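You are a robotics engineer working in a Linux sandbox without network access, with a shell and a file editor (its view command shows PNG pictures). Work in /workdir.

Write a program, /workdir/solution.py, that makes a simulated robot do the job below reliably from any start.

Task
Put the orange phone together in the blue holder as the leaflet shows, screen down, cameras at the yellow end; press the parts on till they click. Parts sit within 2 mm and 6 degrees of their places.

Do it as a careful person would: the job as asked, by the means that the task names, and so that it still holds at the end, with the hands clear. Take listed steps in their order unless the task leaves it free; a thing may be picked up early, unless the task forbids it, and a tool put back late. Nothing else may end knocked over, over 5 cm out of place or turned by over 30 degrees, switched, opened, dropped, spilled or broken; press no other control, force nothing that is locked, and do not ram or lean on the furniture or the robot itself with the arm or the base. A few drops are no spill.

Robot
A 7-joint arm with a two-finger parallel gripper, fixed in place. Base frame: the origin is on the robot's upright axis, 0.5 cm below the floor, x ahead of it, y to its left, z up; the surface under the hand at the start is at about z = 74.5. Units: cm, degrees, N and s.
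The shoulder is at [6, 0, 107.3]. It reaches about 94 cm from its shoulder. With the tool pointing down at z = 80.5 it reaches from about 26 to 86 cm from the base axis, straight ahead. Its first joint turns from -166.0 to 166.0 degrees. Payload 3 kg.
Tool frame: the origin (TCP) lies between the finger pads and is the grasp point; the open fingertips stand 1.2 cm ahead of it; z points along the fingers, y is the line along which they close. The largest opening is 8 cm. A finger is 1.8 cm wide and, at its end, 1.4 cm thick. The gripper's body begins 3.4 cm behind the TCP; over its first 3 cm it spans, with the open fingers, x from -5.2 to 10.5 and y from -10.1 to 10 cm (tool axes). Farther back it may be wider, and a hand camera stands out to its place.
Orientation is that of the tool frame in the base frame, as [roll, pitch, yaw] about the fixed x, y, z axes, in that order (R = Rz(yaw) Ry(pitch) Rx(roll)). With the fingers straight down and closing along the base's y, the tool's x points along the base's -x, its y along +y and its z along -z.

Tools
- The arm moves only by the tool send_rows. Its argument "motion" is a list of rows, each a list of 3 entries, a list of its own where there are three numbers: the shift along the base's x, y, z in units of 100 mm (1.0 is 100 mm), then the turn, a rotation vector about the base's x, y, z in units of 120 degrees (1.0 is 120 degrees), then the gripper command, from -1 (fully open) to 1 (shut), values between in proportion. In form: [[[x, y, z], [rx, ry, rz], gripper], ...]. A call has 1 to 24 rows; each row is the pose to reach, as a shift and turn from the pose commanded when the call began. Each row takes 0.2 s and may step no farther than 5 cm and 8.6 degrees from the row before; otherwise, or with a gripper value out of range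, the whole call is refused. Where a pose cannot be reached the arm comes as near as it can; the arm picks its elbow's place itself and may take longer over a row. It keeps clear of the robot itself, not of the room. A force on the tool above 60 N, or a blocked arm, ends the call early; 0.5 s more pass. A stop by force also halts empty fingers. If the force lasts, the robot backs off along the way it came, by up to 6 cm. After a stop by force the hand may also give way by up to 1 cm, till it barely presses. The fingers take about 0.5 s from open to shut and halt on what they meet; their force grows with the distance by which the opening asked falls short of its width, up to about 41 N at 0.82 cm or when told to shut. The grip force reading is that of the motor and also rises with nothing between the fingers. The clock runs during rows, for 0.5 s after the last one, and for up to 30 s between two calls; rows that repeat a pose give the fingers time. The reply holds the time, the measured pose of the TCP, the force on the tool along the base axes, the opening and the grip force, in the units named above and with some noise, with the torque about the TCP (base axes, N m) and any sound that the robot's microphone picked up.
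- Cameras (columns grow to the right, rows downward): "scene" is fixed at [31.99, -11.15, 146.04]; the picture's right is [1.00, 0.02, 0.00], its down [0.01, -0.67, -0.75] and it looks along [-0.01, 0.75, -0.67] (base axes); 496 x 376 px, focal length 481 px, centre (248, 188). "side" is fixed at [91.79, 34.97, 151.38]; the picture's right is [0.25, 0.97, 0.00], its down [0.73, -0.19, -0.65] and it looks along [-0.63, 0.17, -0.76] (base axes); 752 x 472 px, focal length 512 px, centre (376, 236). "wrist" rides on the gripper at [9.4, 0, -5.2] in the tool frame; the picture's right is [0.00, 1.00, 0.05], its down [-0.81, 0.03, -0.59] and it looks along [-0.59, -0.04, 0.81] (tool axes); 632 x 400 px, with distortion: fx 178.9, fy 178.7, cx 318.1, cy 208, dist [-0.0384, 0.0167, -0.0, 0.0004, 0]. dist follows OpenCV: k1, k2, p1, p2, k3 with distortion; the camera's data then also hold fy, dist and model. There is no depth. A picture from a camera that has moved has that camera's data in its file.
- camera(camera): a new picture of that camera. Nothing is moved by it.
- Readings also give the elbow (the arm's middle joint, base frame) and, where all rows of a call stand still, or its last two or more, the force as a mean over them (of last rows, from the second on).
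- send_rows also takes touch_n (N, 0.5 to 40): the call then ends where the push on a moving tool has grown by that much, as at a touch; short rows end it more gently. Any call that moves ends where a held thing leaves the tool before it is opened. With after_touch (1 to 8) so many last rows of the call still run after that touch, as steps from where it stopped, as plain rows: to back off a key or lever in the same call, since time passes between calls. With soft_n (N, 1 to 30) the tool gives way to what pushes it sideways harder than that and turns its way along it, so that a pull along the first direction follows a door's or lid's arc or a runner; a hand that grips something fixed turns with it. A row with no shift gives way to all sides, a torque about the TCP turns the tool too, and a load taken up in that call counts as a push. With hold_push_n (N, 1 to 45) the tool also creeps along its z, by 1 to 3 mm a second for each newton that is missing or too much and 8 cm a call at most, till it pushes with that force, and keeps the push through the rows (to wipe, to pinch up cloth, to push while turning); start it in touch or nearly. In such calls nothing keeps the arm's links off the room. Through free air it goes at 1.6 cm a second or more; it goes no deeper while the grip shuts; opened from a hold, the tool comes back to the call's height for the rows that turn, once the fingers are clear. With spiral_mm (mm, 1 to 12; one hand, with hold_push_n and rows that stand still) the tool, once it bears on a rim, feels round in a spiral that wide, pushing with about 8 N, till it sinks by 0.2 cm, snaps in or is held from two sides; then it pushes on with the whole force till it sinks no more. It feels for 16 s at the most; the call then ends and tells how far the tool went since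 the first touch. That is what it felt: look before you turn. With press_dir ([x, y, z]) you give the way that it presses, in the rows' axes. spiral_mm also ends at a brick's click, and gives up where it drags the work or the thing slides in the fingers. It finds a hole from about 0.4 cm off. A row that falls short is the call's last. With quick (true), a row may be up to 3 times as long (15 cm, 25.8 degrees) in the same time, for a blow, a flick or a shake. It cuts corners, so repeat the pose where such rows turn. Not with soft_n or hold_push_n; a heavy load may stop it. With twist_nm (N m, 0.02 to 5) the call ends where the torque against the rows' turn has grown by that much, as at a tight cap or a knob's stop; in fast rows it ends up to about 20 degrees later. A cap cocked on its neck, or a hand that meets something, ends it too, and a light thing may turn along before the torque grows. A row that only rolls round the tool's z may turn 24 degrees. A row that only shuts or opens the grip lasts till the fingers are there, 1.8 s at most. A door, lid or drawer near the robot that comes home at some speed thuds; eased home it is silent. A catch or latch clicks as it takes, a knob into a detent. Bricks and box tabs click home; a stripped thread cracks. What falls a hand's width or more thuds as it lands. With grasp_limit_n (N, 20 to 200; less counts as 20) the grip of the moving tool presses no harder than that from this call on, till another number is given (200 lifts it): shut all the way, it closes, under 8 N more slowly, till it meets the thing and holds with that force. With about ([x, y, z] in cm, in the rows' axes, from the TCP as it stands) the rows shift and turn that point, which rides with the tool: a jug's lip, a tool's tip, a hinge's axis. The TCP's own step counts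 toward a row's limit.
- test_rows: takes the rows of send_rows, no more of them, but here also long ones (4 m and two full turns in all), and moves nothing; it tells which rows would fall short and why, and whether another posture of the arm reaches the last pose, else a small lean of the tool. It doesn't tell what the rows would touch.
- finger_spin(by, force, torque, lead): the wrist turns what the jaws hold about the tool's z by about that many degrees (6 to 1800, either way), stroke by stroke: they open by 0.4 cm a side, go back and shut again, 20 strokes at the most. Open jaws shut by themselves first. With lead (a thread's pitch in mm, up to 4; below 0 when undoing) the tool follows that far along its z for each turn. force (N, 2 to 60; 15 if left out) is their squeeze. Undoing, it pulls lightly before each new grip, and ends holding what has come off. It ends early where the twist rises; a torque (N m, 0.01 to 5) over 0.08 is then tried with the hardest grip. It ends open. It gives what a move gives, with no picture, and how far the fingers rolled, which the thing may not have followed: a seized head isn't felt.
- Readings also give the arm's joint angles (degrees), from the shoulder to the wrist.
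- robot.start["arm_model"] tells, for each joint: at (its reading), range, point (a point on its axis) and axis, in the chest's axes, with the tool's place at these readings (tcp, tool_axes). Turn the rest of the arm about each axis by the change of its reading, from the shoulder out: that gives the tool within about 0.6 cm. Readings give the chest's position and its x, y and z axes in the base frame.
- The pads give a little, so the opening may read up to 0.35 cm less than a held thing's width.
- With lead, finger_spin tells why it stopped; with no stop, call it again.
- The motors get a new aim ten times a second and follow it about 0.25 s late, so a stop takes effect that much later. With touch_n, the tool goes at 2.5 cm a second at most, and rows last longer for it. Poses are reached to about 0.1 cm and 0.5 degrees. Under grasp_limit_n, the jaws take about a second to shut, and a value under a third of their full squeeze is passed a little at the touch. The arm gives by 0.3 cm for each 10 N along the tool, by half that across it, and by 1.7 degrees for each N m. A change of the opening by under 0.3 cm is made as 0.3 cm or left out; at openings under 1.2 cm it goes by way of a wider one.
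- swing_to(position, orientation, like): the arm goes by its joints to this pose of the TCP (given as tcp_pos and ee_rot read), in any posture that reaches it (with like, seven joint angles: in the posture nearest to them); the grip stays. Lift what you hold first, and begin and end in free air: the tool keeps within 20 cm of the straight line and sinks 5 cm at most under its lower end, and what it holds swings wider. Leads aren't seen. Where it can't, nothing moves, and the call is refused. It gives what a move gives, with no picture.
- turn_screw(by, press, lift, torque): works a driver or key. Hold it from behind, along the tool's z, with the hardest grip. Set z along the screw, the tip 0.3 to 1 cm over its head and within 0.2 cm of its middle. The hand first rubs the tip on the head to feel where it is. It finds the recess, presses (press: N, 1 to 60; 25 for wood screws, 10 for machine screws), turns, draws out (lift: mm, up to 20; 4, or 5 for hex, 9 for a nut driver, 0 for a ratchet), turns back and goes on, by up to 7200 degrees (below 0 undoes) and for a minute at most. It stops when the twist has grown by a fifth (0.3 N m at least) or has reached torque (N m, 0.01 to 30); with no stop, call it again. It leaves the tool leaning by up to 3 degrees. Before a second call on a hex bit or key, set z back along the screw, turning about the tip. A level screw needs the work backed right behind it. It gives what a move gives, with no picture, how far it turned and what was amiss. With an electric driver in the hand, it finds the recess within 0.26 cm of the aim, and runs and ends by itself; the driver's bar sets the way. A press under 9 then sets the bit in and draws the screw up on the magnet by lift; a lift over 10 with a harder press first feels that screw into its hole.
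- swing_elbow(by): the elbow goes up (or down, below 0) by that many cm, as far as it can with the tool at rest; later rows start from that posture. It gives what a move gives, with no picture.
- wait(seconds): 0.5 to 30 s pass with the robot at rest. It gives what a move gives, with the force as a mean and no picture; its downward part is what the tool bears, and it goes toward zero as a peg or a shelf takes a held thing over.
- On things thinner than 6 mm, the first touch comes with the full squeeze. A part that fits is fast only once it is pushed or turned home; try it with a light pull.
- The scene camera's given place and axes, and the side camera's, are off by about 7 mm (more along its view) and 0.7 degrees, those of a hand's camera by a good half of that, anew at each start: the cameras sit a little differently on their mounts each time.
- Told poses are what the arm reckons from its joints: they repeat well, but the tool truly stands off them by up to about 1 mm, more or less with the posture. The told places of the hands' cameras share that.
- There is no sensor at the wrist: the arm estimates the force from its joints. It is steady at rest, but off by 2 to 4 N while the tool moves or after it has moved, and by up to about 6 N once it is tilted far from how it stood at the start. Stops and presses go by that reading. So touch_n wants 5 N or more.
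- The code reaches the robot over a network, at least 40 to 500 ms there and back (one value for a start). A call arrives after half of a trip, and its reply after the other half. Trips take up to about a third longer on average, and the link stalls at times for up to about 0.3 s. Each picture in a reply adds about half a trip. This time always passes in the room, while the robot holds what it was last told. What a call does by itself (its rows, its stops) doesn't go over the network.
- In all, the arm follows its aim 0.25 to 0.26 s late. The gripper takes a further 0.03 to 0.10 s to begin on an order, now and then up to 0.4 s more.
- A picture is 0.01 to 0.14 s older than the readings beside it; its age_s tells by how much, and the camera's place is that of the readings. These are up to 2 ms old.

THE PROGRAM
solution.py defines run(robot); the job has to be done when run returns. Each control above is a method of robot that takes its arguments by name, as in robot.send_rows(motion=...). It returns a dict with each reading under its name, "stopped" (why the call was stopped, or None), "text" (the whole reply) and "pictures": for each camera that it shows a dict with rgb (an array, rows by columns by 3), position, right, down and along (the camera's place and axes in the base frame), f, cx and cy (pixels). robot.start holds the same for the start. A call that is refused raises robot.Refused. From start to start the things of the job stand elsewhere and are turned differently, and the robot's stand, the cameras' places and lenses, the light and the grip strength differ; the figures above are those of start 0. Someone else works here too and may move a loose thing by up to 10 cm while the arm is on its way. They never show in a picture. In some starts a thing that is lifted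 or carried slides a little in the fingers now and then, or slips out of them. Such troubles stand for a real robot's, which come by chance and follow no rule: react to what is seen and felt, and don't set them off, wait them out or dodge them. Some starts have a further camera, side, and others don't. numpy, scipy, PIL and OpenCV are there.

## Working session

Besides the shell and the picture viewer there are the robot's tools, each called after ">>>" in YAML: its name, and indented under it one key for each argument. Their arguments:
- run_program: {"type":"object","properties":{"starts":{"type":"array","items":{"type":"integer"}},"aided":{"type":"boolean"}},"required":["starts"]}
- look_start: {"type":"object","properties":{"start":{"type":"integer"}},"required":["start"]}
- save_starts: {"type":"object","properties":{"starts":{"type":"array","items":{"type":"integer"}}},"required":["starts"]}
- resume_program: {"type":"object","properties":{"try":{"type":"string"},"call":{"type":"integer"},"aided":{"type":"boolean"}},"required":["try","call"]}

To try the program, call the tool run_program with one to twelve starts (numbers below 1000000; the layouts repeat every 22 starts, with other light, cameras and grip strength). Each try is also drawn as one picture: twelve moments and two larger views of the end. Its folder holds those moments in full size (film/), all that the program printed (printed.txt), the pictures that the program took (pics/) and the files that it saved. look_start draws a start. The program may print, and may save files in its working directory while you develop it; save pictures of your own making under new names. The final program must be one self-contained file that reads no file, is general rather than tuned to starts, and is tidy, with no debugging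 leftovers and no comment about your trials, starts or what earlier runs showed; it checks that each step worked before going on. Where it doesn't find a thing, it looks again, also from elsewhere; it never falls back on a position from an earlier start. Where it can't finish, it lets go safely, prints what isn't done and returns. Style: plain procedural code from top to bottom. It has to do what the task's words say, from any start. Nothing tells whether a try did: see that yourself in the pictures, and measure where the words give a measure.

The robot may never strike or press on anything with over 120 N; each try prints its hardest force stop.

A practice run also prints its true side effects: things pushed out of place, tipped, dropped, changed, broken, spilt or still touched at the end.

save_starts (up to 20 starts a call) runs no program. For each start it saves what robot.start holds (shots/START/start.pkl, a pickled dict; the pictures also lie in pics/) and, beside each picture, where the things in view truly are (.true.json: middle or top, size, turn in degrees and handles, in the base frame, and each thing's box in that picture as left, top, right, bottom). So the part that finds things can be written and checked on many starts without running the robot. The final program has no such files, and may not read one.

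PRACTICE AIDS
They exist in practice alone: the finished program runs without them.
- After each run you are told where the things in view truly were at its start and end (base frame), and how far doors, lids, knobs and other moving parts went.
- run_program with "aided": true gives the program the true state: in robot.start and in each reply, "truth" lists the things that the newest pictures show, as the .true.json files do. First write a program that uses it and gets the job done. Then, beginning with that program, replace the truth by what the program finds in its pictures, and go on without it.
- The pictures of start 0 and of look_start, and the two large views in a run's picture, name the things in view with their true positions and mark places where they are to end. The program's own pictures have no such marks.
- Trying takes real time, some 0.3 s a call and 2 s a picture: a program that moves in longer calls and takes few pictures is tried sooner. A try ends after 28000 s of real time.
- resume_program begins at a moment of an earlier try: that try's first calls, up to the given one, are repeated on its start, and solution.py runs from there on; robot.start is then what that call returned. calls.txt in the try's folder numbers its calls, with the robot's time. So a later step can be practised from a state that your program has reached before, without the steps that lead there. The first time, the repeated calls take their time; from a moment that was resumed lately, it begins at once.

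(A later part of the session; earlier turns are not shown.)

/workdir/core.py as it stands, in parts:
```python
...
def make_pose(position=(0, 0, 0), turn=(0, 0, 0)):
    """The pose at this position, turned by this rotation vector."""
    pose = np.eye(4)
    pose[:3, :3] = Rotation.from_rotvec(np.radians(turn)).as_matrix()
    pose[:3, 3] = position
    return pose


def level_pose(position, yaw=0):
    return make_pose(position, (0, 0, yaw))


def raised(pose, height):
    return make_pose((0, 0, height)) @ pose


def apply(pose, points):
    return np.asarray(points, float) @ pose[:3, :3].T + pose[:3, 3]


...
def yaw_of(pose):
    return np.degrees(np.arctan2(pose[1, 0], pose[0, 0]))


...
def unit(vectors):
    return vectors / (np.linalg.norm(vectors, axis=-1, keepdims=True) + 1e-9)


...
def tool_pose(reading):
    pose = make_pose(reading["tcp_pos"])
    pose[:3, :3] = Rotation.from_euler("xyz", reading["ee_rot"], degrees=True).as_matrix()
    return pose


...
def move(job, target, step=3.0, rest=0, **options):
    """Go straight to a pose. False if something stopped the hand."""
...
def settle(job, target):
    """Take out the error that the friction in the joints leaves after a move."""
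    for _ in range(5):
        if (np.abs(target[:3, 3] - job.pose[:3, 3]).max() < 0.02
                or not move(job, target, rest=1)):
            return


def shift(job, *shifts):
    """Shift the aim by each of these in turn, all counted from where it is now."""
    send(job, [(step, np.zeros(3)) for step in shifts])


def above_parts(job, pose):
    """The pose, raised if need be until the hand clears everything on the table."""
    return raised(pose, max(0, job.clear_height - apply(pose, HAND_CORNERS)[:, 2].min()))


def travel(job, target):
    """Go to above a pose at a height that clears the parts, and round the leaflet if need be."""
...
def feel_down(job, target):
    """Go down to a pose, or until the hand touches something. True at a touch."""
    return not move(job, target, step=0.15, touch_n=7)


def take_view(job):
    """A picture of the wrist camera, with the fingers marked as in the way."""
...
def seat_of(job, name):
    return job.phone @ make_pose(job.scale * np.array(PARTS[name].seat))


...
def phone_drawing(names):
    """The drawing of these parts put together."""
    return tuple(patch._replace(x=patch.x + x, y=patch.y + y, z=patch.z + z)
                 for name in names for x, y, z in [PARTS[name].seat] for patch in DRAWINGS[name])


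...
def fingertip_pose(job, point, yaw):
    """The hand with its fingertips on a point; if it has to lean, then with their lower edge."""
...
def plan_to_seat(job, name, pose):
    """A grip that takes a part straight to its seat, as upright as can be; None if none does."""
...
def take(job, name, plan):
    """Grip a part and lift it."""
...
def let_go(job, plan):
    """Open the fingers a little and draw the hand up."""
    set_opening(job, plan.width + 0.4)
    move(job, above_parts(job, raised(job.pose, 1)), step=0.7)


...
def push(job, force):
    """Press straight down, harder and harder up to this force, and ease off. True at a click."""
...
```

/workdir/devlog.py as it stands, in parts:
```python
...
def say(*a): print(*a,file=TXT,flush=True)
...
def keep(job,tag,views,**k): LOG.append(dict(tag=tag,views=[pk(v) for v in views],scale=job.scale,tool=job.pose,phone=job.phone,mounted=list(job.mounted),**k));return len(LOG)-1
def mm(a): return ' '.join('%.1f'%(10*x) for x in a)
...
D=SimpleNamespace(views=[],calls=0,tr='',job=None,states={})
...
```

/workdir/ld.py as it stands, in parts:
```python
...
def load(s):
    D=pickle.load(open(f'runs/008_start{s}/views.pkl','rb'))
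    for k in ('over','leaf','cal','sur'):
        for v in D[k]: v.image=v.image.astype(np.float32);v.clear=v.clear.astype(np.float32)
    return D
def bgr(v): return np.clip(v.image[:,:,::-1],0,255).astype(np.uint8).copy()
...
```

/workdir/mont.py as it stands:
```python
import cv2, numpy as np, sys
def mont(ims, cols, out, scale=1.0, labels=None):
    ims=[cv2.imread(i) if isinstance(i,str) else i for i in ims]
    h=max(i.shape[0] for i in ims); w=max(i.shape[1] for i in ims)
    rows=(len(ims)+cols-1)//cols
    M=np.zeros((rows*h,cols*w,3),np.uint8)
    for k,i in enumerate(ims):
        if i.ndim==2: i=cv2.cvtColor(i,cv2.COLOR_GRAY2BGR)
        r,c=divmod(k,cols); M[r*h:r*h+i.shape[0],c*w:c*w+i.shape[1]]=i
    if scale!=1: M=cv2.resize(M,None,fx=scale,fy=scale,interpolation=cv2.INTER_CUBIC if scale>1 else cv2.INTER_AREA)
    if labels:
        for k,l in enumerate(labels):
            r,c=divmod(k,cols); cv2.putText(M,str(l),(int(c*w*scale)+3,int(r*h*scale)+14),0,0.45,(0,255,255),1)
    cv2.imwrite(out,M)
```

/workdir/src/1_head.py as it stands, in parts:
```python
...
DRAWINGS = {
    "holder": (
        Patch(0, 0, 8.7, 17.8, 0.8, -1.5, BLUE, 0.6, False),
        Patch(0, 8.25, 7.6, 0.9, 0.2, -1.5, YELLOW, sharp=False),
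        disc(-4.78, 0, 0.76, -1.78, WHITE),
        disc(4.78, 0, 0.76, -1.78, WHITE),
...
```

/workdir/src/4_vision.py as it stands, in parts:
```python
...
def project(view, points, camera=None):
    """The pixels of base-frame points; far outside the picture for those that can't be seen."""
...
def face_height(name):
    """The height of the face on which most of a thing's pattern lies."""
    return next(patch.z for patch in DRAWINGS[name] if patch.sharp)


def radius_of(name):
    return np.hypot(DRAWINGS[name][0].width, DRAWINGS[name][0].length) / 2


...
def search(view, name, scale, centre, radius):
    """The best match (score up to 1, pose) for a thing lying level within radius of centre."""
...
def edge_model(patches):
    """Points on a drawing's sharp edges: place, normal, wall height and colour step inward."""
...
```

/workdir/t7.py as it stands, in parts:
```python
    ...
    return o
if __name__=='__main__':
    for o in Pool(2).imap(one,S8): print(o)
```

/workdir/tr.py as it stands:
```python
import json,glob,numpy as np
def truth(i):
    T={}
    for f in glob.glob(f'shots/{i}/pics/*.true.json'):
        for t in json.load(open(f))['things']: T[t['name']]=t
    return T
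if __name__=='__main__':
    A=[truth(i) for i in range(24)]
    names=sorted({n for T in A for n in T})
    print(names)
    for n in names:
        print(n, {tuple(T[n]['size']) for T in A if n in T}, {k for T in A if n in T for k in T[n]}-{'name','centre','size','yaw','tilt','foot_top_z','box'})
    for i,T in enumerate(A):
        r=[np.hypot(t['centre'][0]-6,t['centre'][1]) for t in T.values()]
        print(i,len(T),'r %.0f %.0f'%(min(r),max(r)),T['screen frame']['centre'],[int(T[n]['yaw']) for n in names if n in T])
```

>>> run_program:
  starts: [4]
  aided: true

```text
start 4: the program ran to its end; ended at 757 s after 643 calls; force stops 0; side effects: none; picture: runs/012_start4/film.png
truly, at the start (base frame, cm): screen frame middle [58.6, -2.4, 75.9], turned 82.0 degrees; orange flex strip middle [59.4, 31.1, 75.9], turned -105.0 degrees; green main board middle [53.7, 26.1, 75.7], turned 91.0 degrees; blue charge board middle [63.2, 24.5, 75.8], turned 82.0 degrees; black earpiece middle [54.8, 37.9, 75.8], turned 80.0 degrees; silver memory module middle [68.7, 47.2, 75.7], turned -97.0 degrees; copper heat spreader middle [57.0, 49.4, 75.7], turned 66.0 degrees; large black camera middle [60.4, 37.1, 75.8], turned 65.0 degrees; small gold camera middle [61.7, 42.4, 75.8], turned 80.0 degrees; round vibration motor middle [62.9, 48.3, 75.8], turned 91.0 degrees; white loudspeaker middle [66.7, 36.0, 75.8], turned 99.0 degrees; yellow-edged battery middle [53.5, -11.4, 75.8], turned 60.0 degrees; charging coil middle [61.9, -12.1, 75.8], turned 87.0 degrees; orange back shell middle [54.5, -20.6, 75.9], turned 81.0 degrees; lens cover middle [67.4, 41.2, 75.8], turned 98.0 degrees; round fingerprint reader middle [55.8, 43.5, 75.7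], turned -100.0 degrees
truly, at the end (base frame, cm): screen frame middle [67.1, 11.8, 76.5], turned -91.0 degrees; orange flex strip middle [66.0, 11.8, 76.8], turned -91.0 degrees; green main board middle [71.1, 11.7, 76.7], turned -91.0 degrees; blue charge board middle [62.1, 11.9, 76.8], turned -91.0 degrees; black earpiece middle [54.8, 37.9, 75.8], turned 80.0 degrees; silver memory module middle [68.7, 47.2, 75.7], turned -97.0 degrees; copper heat spreader middle [57.0, 49.4, 75.7], turned 66.0 degrees; large black camera middle [60.4, 37.1, 75.8], turned 65.0 degrees; small gold camera middle [61.7, 42.4, 75.8], turned 80.0 degrees; round vibration motor middle [62.9, 48.3, 75.8], turned 91.0 degrees; white loudspeaker middle [66.7, 36.0, 75.8], turned 99.0 degrees; yellow-edged battery middle [53.5, -11.4, 75.8], turned 60.0 degrees; charging coil middle [61.9, -12.1, 75.8], turned 87.0 degrees; orange back shell middle [54.5, -20.6, 75.9], turned 81.0 degrees; lens cover middle [67.4, 41.2, 75.8], turned 98.0 degrees; round fingerprint reader middle [55.8, 43.5, 75.7], turned -100.0 degrees
Not done: the flex strip could not be put in. Missing: flex strip, earpiece, memory module, heat spreader, large camera, small camera, loudspeaker, vibration motor, battery, charging coil, back shell, fingerprint reader, lens cover
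```

```bash
cd /workdir; cut -c1-230 runs/012_start4/log.txt | head -170
```

```text
  push 15 lean 0 -0.9 |  6/1:-0.9 11/-1:-0.9 2/-1:-0.9 | xy 0.4 -0.1
cal 0 holder 0.66 s=0.9452 (67.11 11.78 76.21) -90.5 [0.15 0.11 0.43] [ 0.19 -0.33 -0.25] f 192.7
survey {'screen frame': '(58.73 -2.43 75.42) 81.9', 'back shell': '(54.35 -20.67 75.45) 81.6', 'charging coil': '(61.90 -12.09 75.53) 87.7', 'battery': '(53.48 -11.45 75.29) 60.1', 'vibration motor': '(62.95 48.34 75.62) 0.0', 'fl
leaflet (-9.68 18.83 3.79) 4.5
== screen frame call 71 t 139.4
  loc 22 0.76 (58.58 -2.41 75.58) 82.1 tilt 1.4 
  take 88 off -0.0 -0.1 -0.3 open 5.54/5.67 lean 0 wrist 175
  hand 23  | 0.83 -0.3 -0.7 -0.1 [-0.3  0.1 -0. ] | 0.92 -0.2 1.8 -0.0 [-0.4  0.1  0. ] 5.54
    ! 93 ['stopped in row 2: the held thing left the tool; the commande'] (66.49 11.77 78.28) 179.6
  wiggle (0.15,) 0.0
  wiggle (0.25,) -0.4
  wiggle (0.35,) -0.2
  letgo 105 -0.6 0.4 5.3 [-6.9, 2.1, 17.1]
  loc 24 0.74 (67.31 14.30 76.31) -98.2 tilt 0.4 miss -25.2 1.7 1.0 -7.7
  loc 25 0.74 (66.98 14.38 76.63) -98.2 tilt 1.1 miss -26.0 -1.5 4.2 -7.7
  take 131 off 0.2 0.6 0.1 open 5.54/5.67 lean 0 wrist -22
  hand 26  | 0.89 -0.2 0.9 -0.2 [0.9 0.1 0.1] | 0.84 -0.1 1.1 -0.2 [ 1.1 -0.   0.2] 5.54
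  wiggle (0.15,) -3.7
  letgo 148 0.1 -0.7 0.3 [-4.6, 0.7, -0.2]
  loc 27 0.73 (67.11 11.73 76.19) -90.7 tilt 1.2 miss 0.5 0.0 -0.2 -0.2
cal 28 screen frame 0.90 s=0.9186 (67.12 11.74 76.21) -91.0 [0.14 0.05 0.49] [-0.08 -0.26  0.1 ] f 192.7
== charge board call 167 t 261.9
  phone 29 -0.1 -0.2 0.04
  loc 30 0.77 (63.23 24.44 75.67) 82.1 tilt 0.4 
  take 191 off 0.9 -0.1 0.3 open 4.99/4.96 lean 0 wrist 149
  hand 31  | 0.74 -0.0 -0.5 -0.0 [ 0.4 -0.1 -0.7] | 0.72 0.2 -0.1 -0.0 [ 0.   0.2 -0.6] 4.99
  letgo 208 -0.4 0.9 4.7 [-1.7, 0.0, -0.5]
  loc 32 0.71 (62.35 11.86 76.96) -89.1 tilt 1.6 miss -0.3 1.7 3.8 1.8
    ! 226 ['heard: snap'] (62.10 11.83 78.09) 178.9
  push 227 lean 0 3.5 |  2/1:1.3 5/1:0.8 9/-0:0.7 14/1:-0.4 0/-1:4.0 | xy -0.0 -0.8
== main board call 228 t 334.6
  phone 33 0.4 -0.2 0.12
  loc 34 0.77 (53.72 26.05 75.66) 90.8 tilt 0.1 
  take 252 off -0.2 -0.1 0.5 open 4.99/4.96 lean 0 wrist 153
  hand 35  | 0.87 0.0 -1.5 -0.0 [-0.   0.1 -0.6] | 0.89 0.0 -1.8 -0.0 [-0.1  0.1 -0.4] 4.99
    ! 275 ['heard: snap'] (70.11 11.67 77.95) 179.3
  letgo 275 0.0 0.5 1.4 [0.1, 0.8, 0.0]
  loc 36 0.77 (71.07 11.65 76.61) -90.9 tilt 0.2 miss 0.1 1.0 0.4 -0.1
  push 289 lean 0 0.0 |  8/-2:0.0 12/-1:-0.1 15/-1:-0.1 4/-2:0.0 | xy -0.1 -0.0
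== flex strip call 290 t 404.0
  phone 37 0.0 0.7 -0.02
  loc 38 0.75 (59.86 31.04 75.53) 75.3 tilt 0.5 
  take 308 off -0.4 -0.5 0.4 open 1.03/1.01 lean 0 wrist -43
  hand 39  | 0.66 -0.3 -0.0 0.1 [ 2.4 -0.  -0.4] | 0.56 -0.3 -0.8 0.0 [ 0.3 -0.  -0.6] 1.03
  letgo 326 -0.6 0.1 0.3 [-0.3, 2.8, 5.6]
  loc 40 0.71 (65.74 11.80 76.74) 89.5 tilt 0.6 miss -0.7 -3.7 1.7 0.3
  take 348 off 0.4 -0.0 0.2 open 1.03/1.01 lean 0 wrist -11
  hand 41  | 0.68 0.0 0.5 0.1 [ 2.2 -0.   0.2] | 0.62 -0.1 0.9 0.1 [0.8 0.1 0.1] 1.03
  letgo 360 -0.1 0.3 0.7 [-0.7, -0.4, 0.9]
  loc 42 0.78 (66.12 11.71 76.54) 89.1 tilt 0.8 miss 0.2 0.1 -0.4 -0.1
  push 385 lean 0 -0.1 |  8/0:-0.2 10/2:-0.2 17/-2:-0.3 21/-1:-0.4 25/-2:-0.6 27/-1:-0.7 30/-0:-0.7 38/0:-0.8 35/2:-0.8 46/-4:-0.9 4/-0:-0.4 | xy -0.2 -0.6
  push 405 lean 0 -0.4 |  8/-2:-0.5 11/-1:-0.6 17/-1:-0.7 20/0:-0.8 27/-2:-0.9 30/-2:-0.9 34/0:-0.9 39/-0:-1.0 44/-2:-1.0 49/-2:-1.1 3/-1:-0.2 | xy -0.2 0.5
  phone 43 -0.6 -0.1 0.10
  loc 44 0.78 (66.06 11.77 76.58) 88.9 tilt 0.7 miss 0.1 -0.4 0.0 -0.4
  push 434 lean 0 -0.2 |  6/-1:-0.3 10/-1:-0.4 14/-2:-0.5 17/-2:-0.6 22/-2:-0.6 27/-2:-0.7 30/-1:-0.7 37/-5:-0.9 36/1:-0.9 43/-1:-1.0 49/-2:-1.0 2/-1:-0.3 | xy -0.3 -0.4
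  push 454 lean 0 -0.2 |  9/-1:-0.3 13/-2:-0.4 17/-2:-0.5 22/-2:-0.6 26/-0:-0.7 31/-1:-0.7 36/-1:-0.8 41/-1:-0.9 45/-1:-0.9 48/-0:-1.0 4/-1:-0.3 | xy -0.6 -0.2
  phone 45 -0.0 -0.2 -0.13
  loc 46 0.80 (66.05 11.84 76.55) 89.1 tilt 0.8 miss -0.5 -0.3 -0.3 -0.0
  push 478 lean 0 -0.4 |  8/-2:-0.4 11/-1:-0.5 15/-1:-0.6 18/-0:-0.7 23/-2:-0.8 26/-1:-0.9 33/-1:-1.0 38/-4:-1.0 42/-3:-1.1 49/-3:-1.1 5/-2:-0.5 | xy -0.6 -0.9
  push 498 lean 0 -0.3 |  8/-2:-0.4 11/-1:-0.5 17/-1:-0.6 20/-1:-0.7 26/-1:-0.8 30/-2:-0.8 34/-1:-0.9 39/-1:-1.0 43/-0:-1.0 49/-3:-1.1 4/-2:-0.2 | xy -0.2 -0.3
  phone 47 -0.1 0.2 0.09
  loc 48 0.79 (66.04 11.81 76.58) 89.1 tilt 0.6 miss -0.1 -0.6 -0.0 -0.1
  push 527 lean 0 -0.4 |  8/-1:-0.4 13/-1:-0.5 16/-2:-0.6 21/-2:-0.7 24/-2:-0.8 28/-1:-0.8 32/0:-0.9 34/-1:-0.9 46/-4:-0.9 39/3:-0.9 49/-2:-1.0 4/-3:-0.3 | xy -0.3 0.2
  push 547 lean 0 -0.2 |  8/-1:-0.3 13/-2:-0.4 17/-1:-0.5 23/-1:-0.6 27/-2:-0.7 30/-1:-0.7 36/-1:-0.7 40/-0:-0.8 46/-3:-0.8 49/-2:-0.9 5/-2:-0.3 | xy 0.1 0.3
  phone 49 -0.0 0.2 0.01
  loc 50 0.77 (66.09 11.81 76.57) 89.1 tilt 0.5 miss -0.1 -0.2 -0.1 -0.1
  push 577 lean 0 -0.3 |  6/-0:-0.3 10/0:-0.4 17/-3:-0.5 19/-1:-0.6 24/-2:-0.7 28/-3:-0.7 30/-1:-0.8 34/-1:-0.8 37/0:-0.9 38/2:-0.9 45/-1:-1.0 59/-5:-1.0 4/-2:-0.2 | xy 0.0 -0.2
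  push 597 lean 0 -0.3 |  8/-1:-0.4 14/-2:-0.5 18/-0:-0.6 24/-3:-0.7 28/-2:-0.8 32/-1:-0.8 37/-1:-0.8 40/-0:-0.9 46/-1:-0.9 50/-2:-1.0 5/-1:-0.2 | xy -0.0 -0.1
  phone 51 0.1 0.1 -0.06
  loc 52 0.77 (66.16 11.79 76.54) 88.6 tilt 0.8 miss -0.1 0.3 -0.4 -0.6
  push 621 lean 0 -0.4 |  10/-3:-0.5 13/-1:-0.5 14/0:-0.6 24/-4:-0.7 24/-2:-0.8 28/-2:-0.8 36/-3:-0.9 36/-1:-0.5 45/-3:-0.6 38/3:-0.6 48/-0:-0.7 6/-2:-0.2 | xy -0.3 -0.8
  push 641 lean 0 -0.3 |  9/-0:-0.4 12/1:-0.5 18/-2:-0.6 22/-2:-0.7 27/-0:-0.8 31/0:-0.8 36/-2:-0.9 41/-1:-1.0 45/-0:-1.0 50/-0:-1.1 4/-1:-0.3 | xy -0.0 0.5
cpu 76.381807373
```

```bash
cd /workdir && cat > sl.py <<'E'
import sys,glob,re
from ld import *
def unpk(v):
    if v.image.ndim<3:
        v.image=cv2.imdecode(v.image,1).astype(np.float32);v.clear=np.unpackbits(v.clear).reshape(v.image.shape[:2]).astype(np.float32)
    return v
def loadlog(d):
    d=d if d.startswith('runs') else glob.glob('runs/'+d.replace(':','_start')+('' if ':' in d else '*'))[0]
    L=pickle.load(open(d+'/log.pkl','rb'))
    return L
def views(l): return [unpk(v) for v in l['views']]
def crop(v,P,n,s,size=400,draw=True,R=None,drawing=None,DP=None):
    r=R or max(radius_of(n)*1.15,1.8)
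    c=project(v,apply(P,(0,0,face_height(n))));d=(P[:3,3]-v.pose[:3,3])@v.pose[:3,2];h=r/d*v.focal[0]*1.15;k=size/2/h
    M=np.array([[k,0,size/2-k*c[0]],[0,k,size/2-k*c[1]]])
    im=cv2.warpAffine(np.uint8(255*(bgr(v)/255.)**.75),M,(size,size),flags=cv2.INTER_CUBIC)
    if draw:
        pts,nr,walls,_=edge_model(drawing or DRAWINGS[n]);Q=P if DP is None else DP
        f=((v.pose[:3,3]-apply(Q,pts*s))*(nr@Q[:3,:3].T)).sum(1)>0;pts=pts-np.outer(walls*f,(0,0,1))
        for p in project(v,apply(Q,pts*s))@M[:,:2].T+M[:,2]: cv2.circle(im,(int(p[0]*16),int(p[1]*16)),8,(255,0,255),-1,cv2.LINE_AA,4)
    return im
if __name__=='__main__':
    ims=[];lab=[];items=[]
    for a in sys.argv[1:]:
        if re.match(r'0\d\d(:\d+)?$',a): L=loadlog(a);continue
        I=[int(x) for x in a.split(',')] if a[0].isdigit() else [i for i,l in enumerate(L) if re.search(a,l['tag'])]
        items+=[(i,L[i],k,v) for i in I for k,v in enumerate(views(L[i]))]
    n=len(items);cols=2 if n<=4 else 3 if n<=6 else 4 if n<=12 else 6 if n<=24 else 8
    for i,l,k,v in items:
        P=l['poses'][k] if 'poses' in l else l['pose'];ph=l['tag'][0]=='p'
        ims.append(crop(v,P,l['name'],l['scale'],1260//cols,R=3.5 if ph else None,drawing=phone_drawing(l['mounted']) if ph else None,DP=l['phone'] if ph else None));lab.append(f"{i} {l['tag']}")
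    mont(ims,cols,'v/a.png',1,lab)
E
python sl.py 012 23,26,28,38
```

```text
(no output)
```

View /workdir/v/a.png

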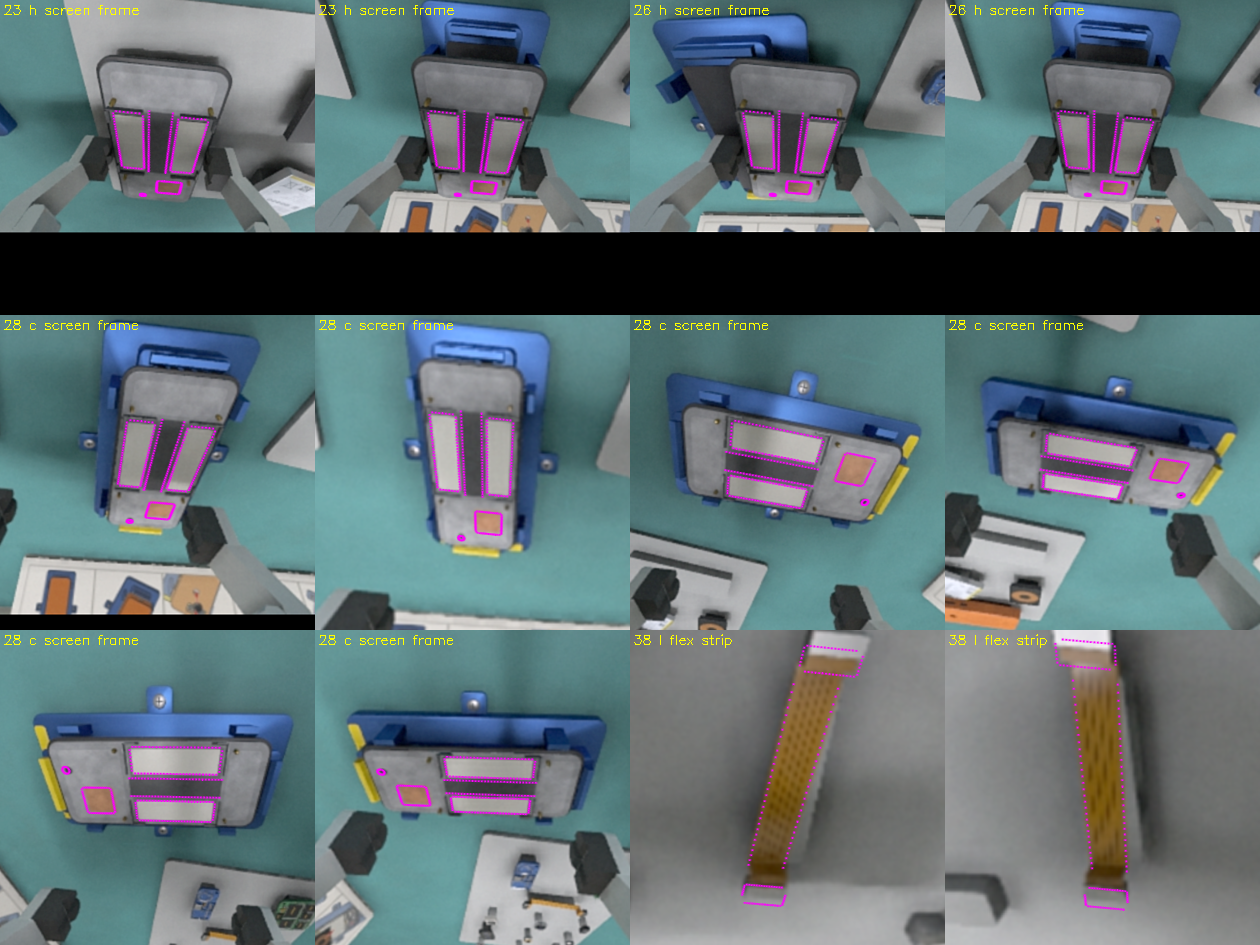

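```bash
cd /workdir && cat > rs.py <<'E'
# usage: rs.py rundir partname  -> prints a prelude restoring job state
import sys,pickle,base64,glob
d=glob.glob('runs/'+sys.argv[1].replace(':','_start')+('' if ':' in sys.argv[1] else '*'))[0]
c,b=pickle.load(open(d+'/states.pkl','rb'))[sys.argv[2]]
print(f'''
def restore(robot):
    import base64
    job=SimpleNamespace(**pickle.loads(base64.b64decode({base64.b64encode(b)!r})),robot=robot,reading=robot.start)
    if 'tcp_pos' in robot.start: job.pose=tool_pose(robot.start)
    D.calls={c};D.job=job
    return job
''');print(d,'call',c,file=sys.stderr)
E
cat > ex3.py <<'E'
def resume(robot):
    job=restore(robot);job.scale=.941;job.phone=level_pose((67.12,11.76,76.17),-91.0);n='flex strip';S=seat_of(job,n)
    pose=fingertip_pose(job,apply(S,(0,0,.1)),yaw_of(S));job.opening=0
    travel(job,pose);move(job,raised(pose,.6),1);settle(job,raised(pose,.6));feel_down(job,raised(pose,-.3));push(job,44)
    keep(job,'x',[take_view(job)],name=n,pose=S)
    plan=plan_to_seat(job,n,S);take(job,n,plan);D.tr='';D.z=job.pose[2,3]
    for k in range(10):
        shift(job,(0,0,.1),(0,0,.2))
        if job.pose[2,3]>D.z+.4: break
    say('pull',D.tr);keep(job,'x',[take_view(job)],name=n,pose=S)
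    feel_down(job,plan.pick);let_go(job,plan)
    rng=np.random.default_rng(0);T0=above_parts(job,plan.pick)
    for mode in range(4):
        o=''
        for k in range(5):
            T=make_pose(rng.uniform(-3,3,3)+(0,0,4))@T0
            move(job,T,rest=1);e=lambda:mm((job.pose-T)[:3,3]);o+='\n   '+e()
            for j in range(3):
                d=(T-job.pose)[:3,3];u=np.array([1,1,1.])
                if mode==0: shift(job,d,d)
                if mode==1: shift(job,d*0,d*0)
                if mode==2: shift(job,*[d*(j>0)+a*u for a in(.15,-.12,.09,-.06,.03,0)])
                if mode==3: shift(job,d+.05*unit(d),d)
                o+=' > '+e()
        say('mode',mode,o)
E
cat core.py devlog.py > solution.py; python rs.py 012 'flex strip' >> solution.py; cat ex3.py >> solution.py
```

```text
runs/012_start4 call 290
```

>>> resume_program:
  try: "012_start4"
  call: 406
  aided: true

```text
start 4: the program ran to its end; ended at 651 s after 117 calls; force stops 0; side effects: none; picture: runs/013_start4/film.png
truly, at the start (base frame, cm): screen frame middle [58.6, -2.4, 75.9], turned 82.0 degrees; orange flex strip middle [59.4, 31.1, 75.9], turned -105.0 degrees; green main board middle [53.7, 26.1, 75.7], turned 91.0 degrees; blue charge board middle [63.2, 24.5, 75.8], turned 82.0 degrees; black earpiece middle [54.8, 37.9, 75.8], turned 80.0 degrees; silver memory module middle [68.7, 47.2, 75.7], turned -97.0 degrees; copper heat spreader middle [57.0, 49.4, 75.7], turned 66.0 degrees; large black camera middle [60.4, 37.1, 75.8], turned 65.0 degrees; small gold camera middle [61.7, 42.4, 75.8], turned 80.0 degrees; round vibration motor middle [62.9, 48.3, 75.8], turned 91.0 degrees; white loudspeaker middle [66.7, 36.0, 75.8],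 turned 99.0 degrees; yellow-edged battery middle [53.5, -11.4, 75.8], turned 60.0 degrees; charging coil middle [61.9, -12.1, 75.8], turned 87.0 degrees; orange back shell middle [54.5, -20.6, 75.9], turned 81.0 degrees; lens cover middle [67.4, 41.2, 75.8], turned 98.0 degrees; round fingerprint reader middle [55.8, 43.5, 75.7], turned -100.0 degrees
truly, at the end (base frame, cm): screen frame middle [67.1, 11.8, 76.5], turned -91.0 degrees; orange flex strip middle [66.0, 11.7, 76.9], turned -90.0 degrees; green main board middle [71.1, 11.7, 76.7], turned -91.0 degrees; blue charge board middle [62.0, 11.9, 76.8], turned -91.0 degrees; black earpiece middle [54.8, 37.9, 75.8], turned 80.0 degrees; silver memory module middle [68.7, 47.2, 75.7], turned -97.0 degrees; copper heat spreader middle [57.0, 49.4, 75.7], turned 66.0 degrees; large black camera middle [60.4, 37.1, 75.8], turned 65.0 degrees; small gold camera middle [61.7, 42.4, 75.8], turned 80.0 degrees; round vibration motor middle [62.9, 48.3, 75.8], turned 91.0 degrees; white loudspeaker middle [66.7, 36.0, 75.8], turned 99.0 degrees; yellow-edged battery middle [53.5, -11.4, 75.8], turned 60.0 degrees; charging coil middle [61.9, -12.1, 75.8], turned 87.0 degrees; orange back shell middle [54.5, -20.6, 75.9], turned 81.0 degrees; lens cover middle [67.4, 41.2, 75.8], turned 98.0 degrees; round fingerprint reader middle [55.8, 43.5, 75.7], turned -100.0 degrees
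```

```bash
cd /workdir; cut -c1-230 runs/013_start4/log.txt
```

```text
  push 305 lean 0 -0.1 |  6/-2:-0.3 10/-1:-0.4 13/0:-0.5 19/-3:-0.6 22/-0:-0.6 28/-0:-0.7 31/0:-0.7 36/1:-0.8 40/-0:-0.9 44/0:-0.9 49/1:-0.9 2/-0:-0.3 | xy 0.3 -0.4
  take 320 off 0.2 0.5 0.2 open 1.03/1.04 lean 0 wrist -11
pull  -2/-1:1.2 -1/-1:3.7 0/-1:4.9
  letgo 325 0.1 -0.1 1.2 [-0.9, 2.5, 1.1]
mode 0 
   0.2 0.2 -0.5 > 0.2 0.4 -0.4 > 0.0 -1.0 0.6 > 0.1 0.4 -0.7
   -0.2 0.2 0.4 > -0.1 -0.0 0.1 > 0.4 -0.8 0.4 > -0.2 0.3 -0.8
   0.1 -0.3 -0.0 > -0.0 -0.2 0.3 > -0.0 -0.2 0.2 > -0.4 0.7 0.3
   0.1 0.1 -0.7 > -0.0 0.1 -0.5 > 0.2 0.2 0.5 > 0.2 0.2 0.4
   -0.1 -1.0 -0.2 > 0.1 0.5 -0.5 > 0.3 0.5 0.6 > 0.0 -0.7 0.2
mode 1 
   -0.9 0.6 -0.6 > -0.8 0.3 -0.6 > -0.8 0.2 -0.6 > -0.8 0.3 -0.6
   0.3 -0.4 0.4 > 0.3 -0.2 0.6 > 0.3 -0.3 0.5 > 0.3 -0.3 0.6
   -0.7 -0.0 -0.5 > -0.6 -0.0 -0.6 > -0.6 -0.0 -0.5 > -0.6 -0.0 -0.5
   0.4 -0.4 -0.2 > 0.3 -0.1 -0.1 > 0.3 -0.1 -0.2 > 0.3 -0.1 -0.2
   0.2 0.5 0.3 > 0.2 0.3 0.6 > 0.2 0.3 0.5 > 0.2 0.3 0.5
mode 2 
   0.3 -0.4 0.1 > 0.1 -0.5 -0.3 > -0.2 0.5 -0.2 > 0.1 0.3 -0.0
   -0.1 -0.6 0.4 > -0.0 -0.2 0.1 > 0.1 -0.3 0.1 > -0.1 -0.2 -0.0
   0.4 0.0 0.2 > 0.3 0.0 0.1 > 0.2 1.1 0.4 > -0.6 -1.0 -0.6
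   0.6 0.2 -0.0 > 0.3 0.5 0.5 > -0.1 0.2 -0.1 > 0.3 -0.2 0.1
   0.1 -0.1 -0.7 > -0.4 -0.7 -0.1 > 0.5 0.5 -0.1 > -0.1 0.0 0.3
mode 3 
   -0.7 -0.1 -0.4 > 0.3 0.5 0.3 > 0.1 -0.9 -0.5 > 0.4 0.5 0.5
   -0.8 -0.2 -0.5 > 0.1 0.2 0.3 > 0.4 -0.1 -0.0 > 0.4 -0.1 -0.1
   -1.0 -0.1 -0.0 > 0.7 0.0 -0.0 > -0.3 0.4 0.4 > -0.1 -0.1 -0.3
   0.3 -0.2 -0.2 > 0.2 -0.0 0.1 > 0.2 -0.0 0.1 > 0.2 -0.0 0.1
   -0.8 -0.3 -0.0 > 0.2 0.4 -0.1 > 0.2 0.4 -0.0 > -0.5 -0.3 -0.0
cpu 0.720216188
```

```bash
cd /workdir && cat > ex3.py <<'E'
def resume(robot):
    job=restore(robot);job.scale=.941;job.phone=level_pose((67.12,11.76,76.2),-91.0);n='main board';S=seat_of(job,n)
    plan=plan_to_seat(job,n,S);take(job,n,plan);D.tr='';D.z=job.pose[2,3]
    for k in range(6): shift(job,(0,0,.1),(0,0,.2))
    print('pull',D.tr);print(job.reading['text']);r=robot.camera(camera='wrist');print(r.keys(),r.get('text'));print([t for t in r['truth'] if 'flex' in t['name'] or 'board' in t['name'] or 'frame' in t['name']])
E
cat core.py devlog.py > solution.py; python rs.py 012 'flex strip' >> solution.py; cat ex3.py >> solution.py
```

```text
runs/012_start4 call 290
```

>>> resume_program:
  try: "012_start4"
  call: 406
  aided: true

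```text
start 4: the program ran to its end; ended at 537 s after 17 calls; force stops 0; side effects: ph main is still touched; picture: runs/014_start4/film.png
truly, at the start (base frame, cm): screen frame middle [58.6, -2.4, 75.9], turned 82.0 degrees; orange flex strip middle [59.4, 31.1, 75.9], turned -105.0 degrees; green main board middle [53.7, 26.1, 75.7], turned 91.0 degrees; blue charge board middle [63.2, 24.5, 75.8], turned 82.0 degrees; black earpiece middle [54.8, 37.9, 75.8], turned 80.0 degrees; silver memory module middle [68.7, 47.2, 75.7], turned -97.0 degrees; copper heat spreader middle [57.0, 49.4, 75.7], turned 66.0 degrees; large black camera middle [60.4, 37.1, 75.8], turned 65.0 degrees; small gold camera middle [61.7, 42.4, 75.8], turned 80.0 degrees; round vibration motor middle [62.9, 48.3, 75.8], turned 91.0 degrees; white loudspeaker middle [66.7, 36.0, 75.8], turned 99.0 degrees; yellow-edged battery middle [53.5, -11.4, 75.8], turned 60.0 degrees; charging coil middle [61.9, -12.1, 75.8], turned 87.0 degrees; orange back shell middle [54.5, -20.6, 75.9], turned 81.0 degrees; lens cover middle [67.4, 41.2, 75.8], turned 98.0 degrees; round fingerprint reader middle [55.8, 43.5, 75.7], turned -100.0 degrees
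truly, at the end (base frame, cm): screen frame middle [67.0, 11.7, 77.6], turned -91.0 degrees; orange flex strip middle [66.0, 11.8, 78.0], turned -91.0 degrees; green main board middle [71.1, 11.7, 77.8], turned -91.0 degrees; blue charge board middle [62.0, 11.9, 77.9], turned -91.0 degrees; black earpiece middle [54.8, 37.9, 75.8], turned 80.0 degrees; silver memory module middle [68.7, 47.2, 75.7], turned -97.0 degrees; copper heat spreader middle [57.0, 49.4, 75.7], turned 66.0 degrees; large black camera middle [60.4, 37.1, 75.8], turned 65.0 degrees; small gold camera middle [61.7, 42.4, 75.8], turned 80.0 degrees; round vibration motor middle [62.9, 48.3, 75.8], turned 91.0 degrees; white loudspeaker middle [66.7, 36.0, 75.8], turned 99.0 degrees; yellow-edged battery middle [53.5, -11.4, 75.8], turned 60.0 degrees; charging coil middle [61.9, -12.1, 75.8], turned 87.0 degrees; orange back shell middle [54.5, -20.6, 75.9], turned 81.0 degrees; lens cover middle [67.4, 41.2, 75.8], turned 98.0 degrees; round fingerprint reader middle [55.8, 43.5, 75.7], turned -100.0 degrees
pull  0/-2:1.6 1/-3:3.6 1/-2:5.4 -0/-2:7.5 -0/-1:9.6 -1/-1:11.6
t: 537.2
tcp_pos: [70.15, 11.7, 78.97]
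ee_rot: [179.9, 0.2, 179.1]
contact_force: [-1.2, 0.2, -0.9]
moment: [0.02, -0.13, -0.13]
opening: 4.99
grasp_force: 52.1
joint angles: [12.6, 41.1, -2.4, 102.7, 2.8, 36.1, 9.4]
elbow: [32.39, 5.59, 125.71]
joints allow a turn about the tool's z of: [140.0, -250.0]
chest position: [0.01, 0.01, 107.3]
chest axes: [[1.0, 0.0, 0.0], [0.0, 1.0, 0.0], [0.0, 0.0, 1.0]]
dict_keys(['stopped', 'text', 'taken', 'truth', 'pictures']) taken
[{'name': 'screen frame', 'centre': [67.0, 11.7, 77.7], 'size': [5.7, 12.8, 0.8], 'yaw': -91.0, 'tilt': 0, 'foot_top_z': [77.3, 78.0]}, {'name': 'orange flex strip', 'centre': [66.0, 11.8, 78.0], 'size': [1.1, 7.3, 0.7], 'yaw': -91.0, 'tilt': 0, 'foot_top_z': [77.6, 78.3]}, {'name': 'green main board', 'centre': [71.1, 11.7, 77.8], 'size': [5.1, 4.2, 0.3], 'yaw': -91.0, 'tilt': 0, 'foot_top_z': [77.6, 78.0]}, {'name': 'blue charge board', 'centre': [62.0, 11.9, 77.9], 'size': [5.1, 2.1, 0.5], 'yaw': -91.0, 'tilt': 0, 'foot_top_z': [77.6, 78.2]}]
```

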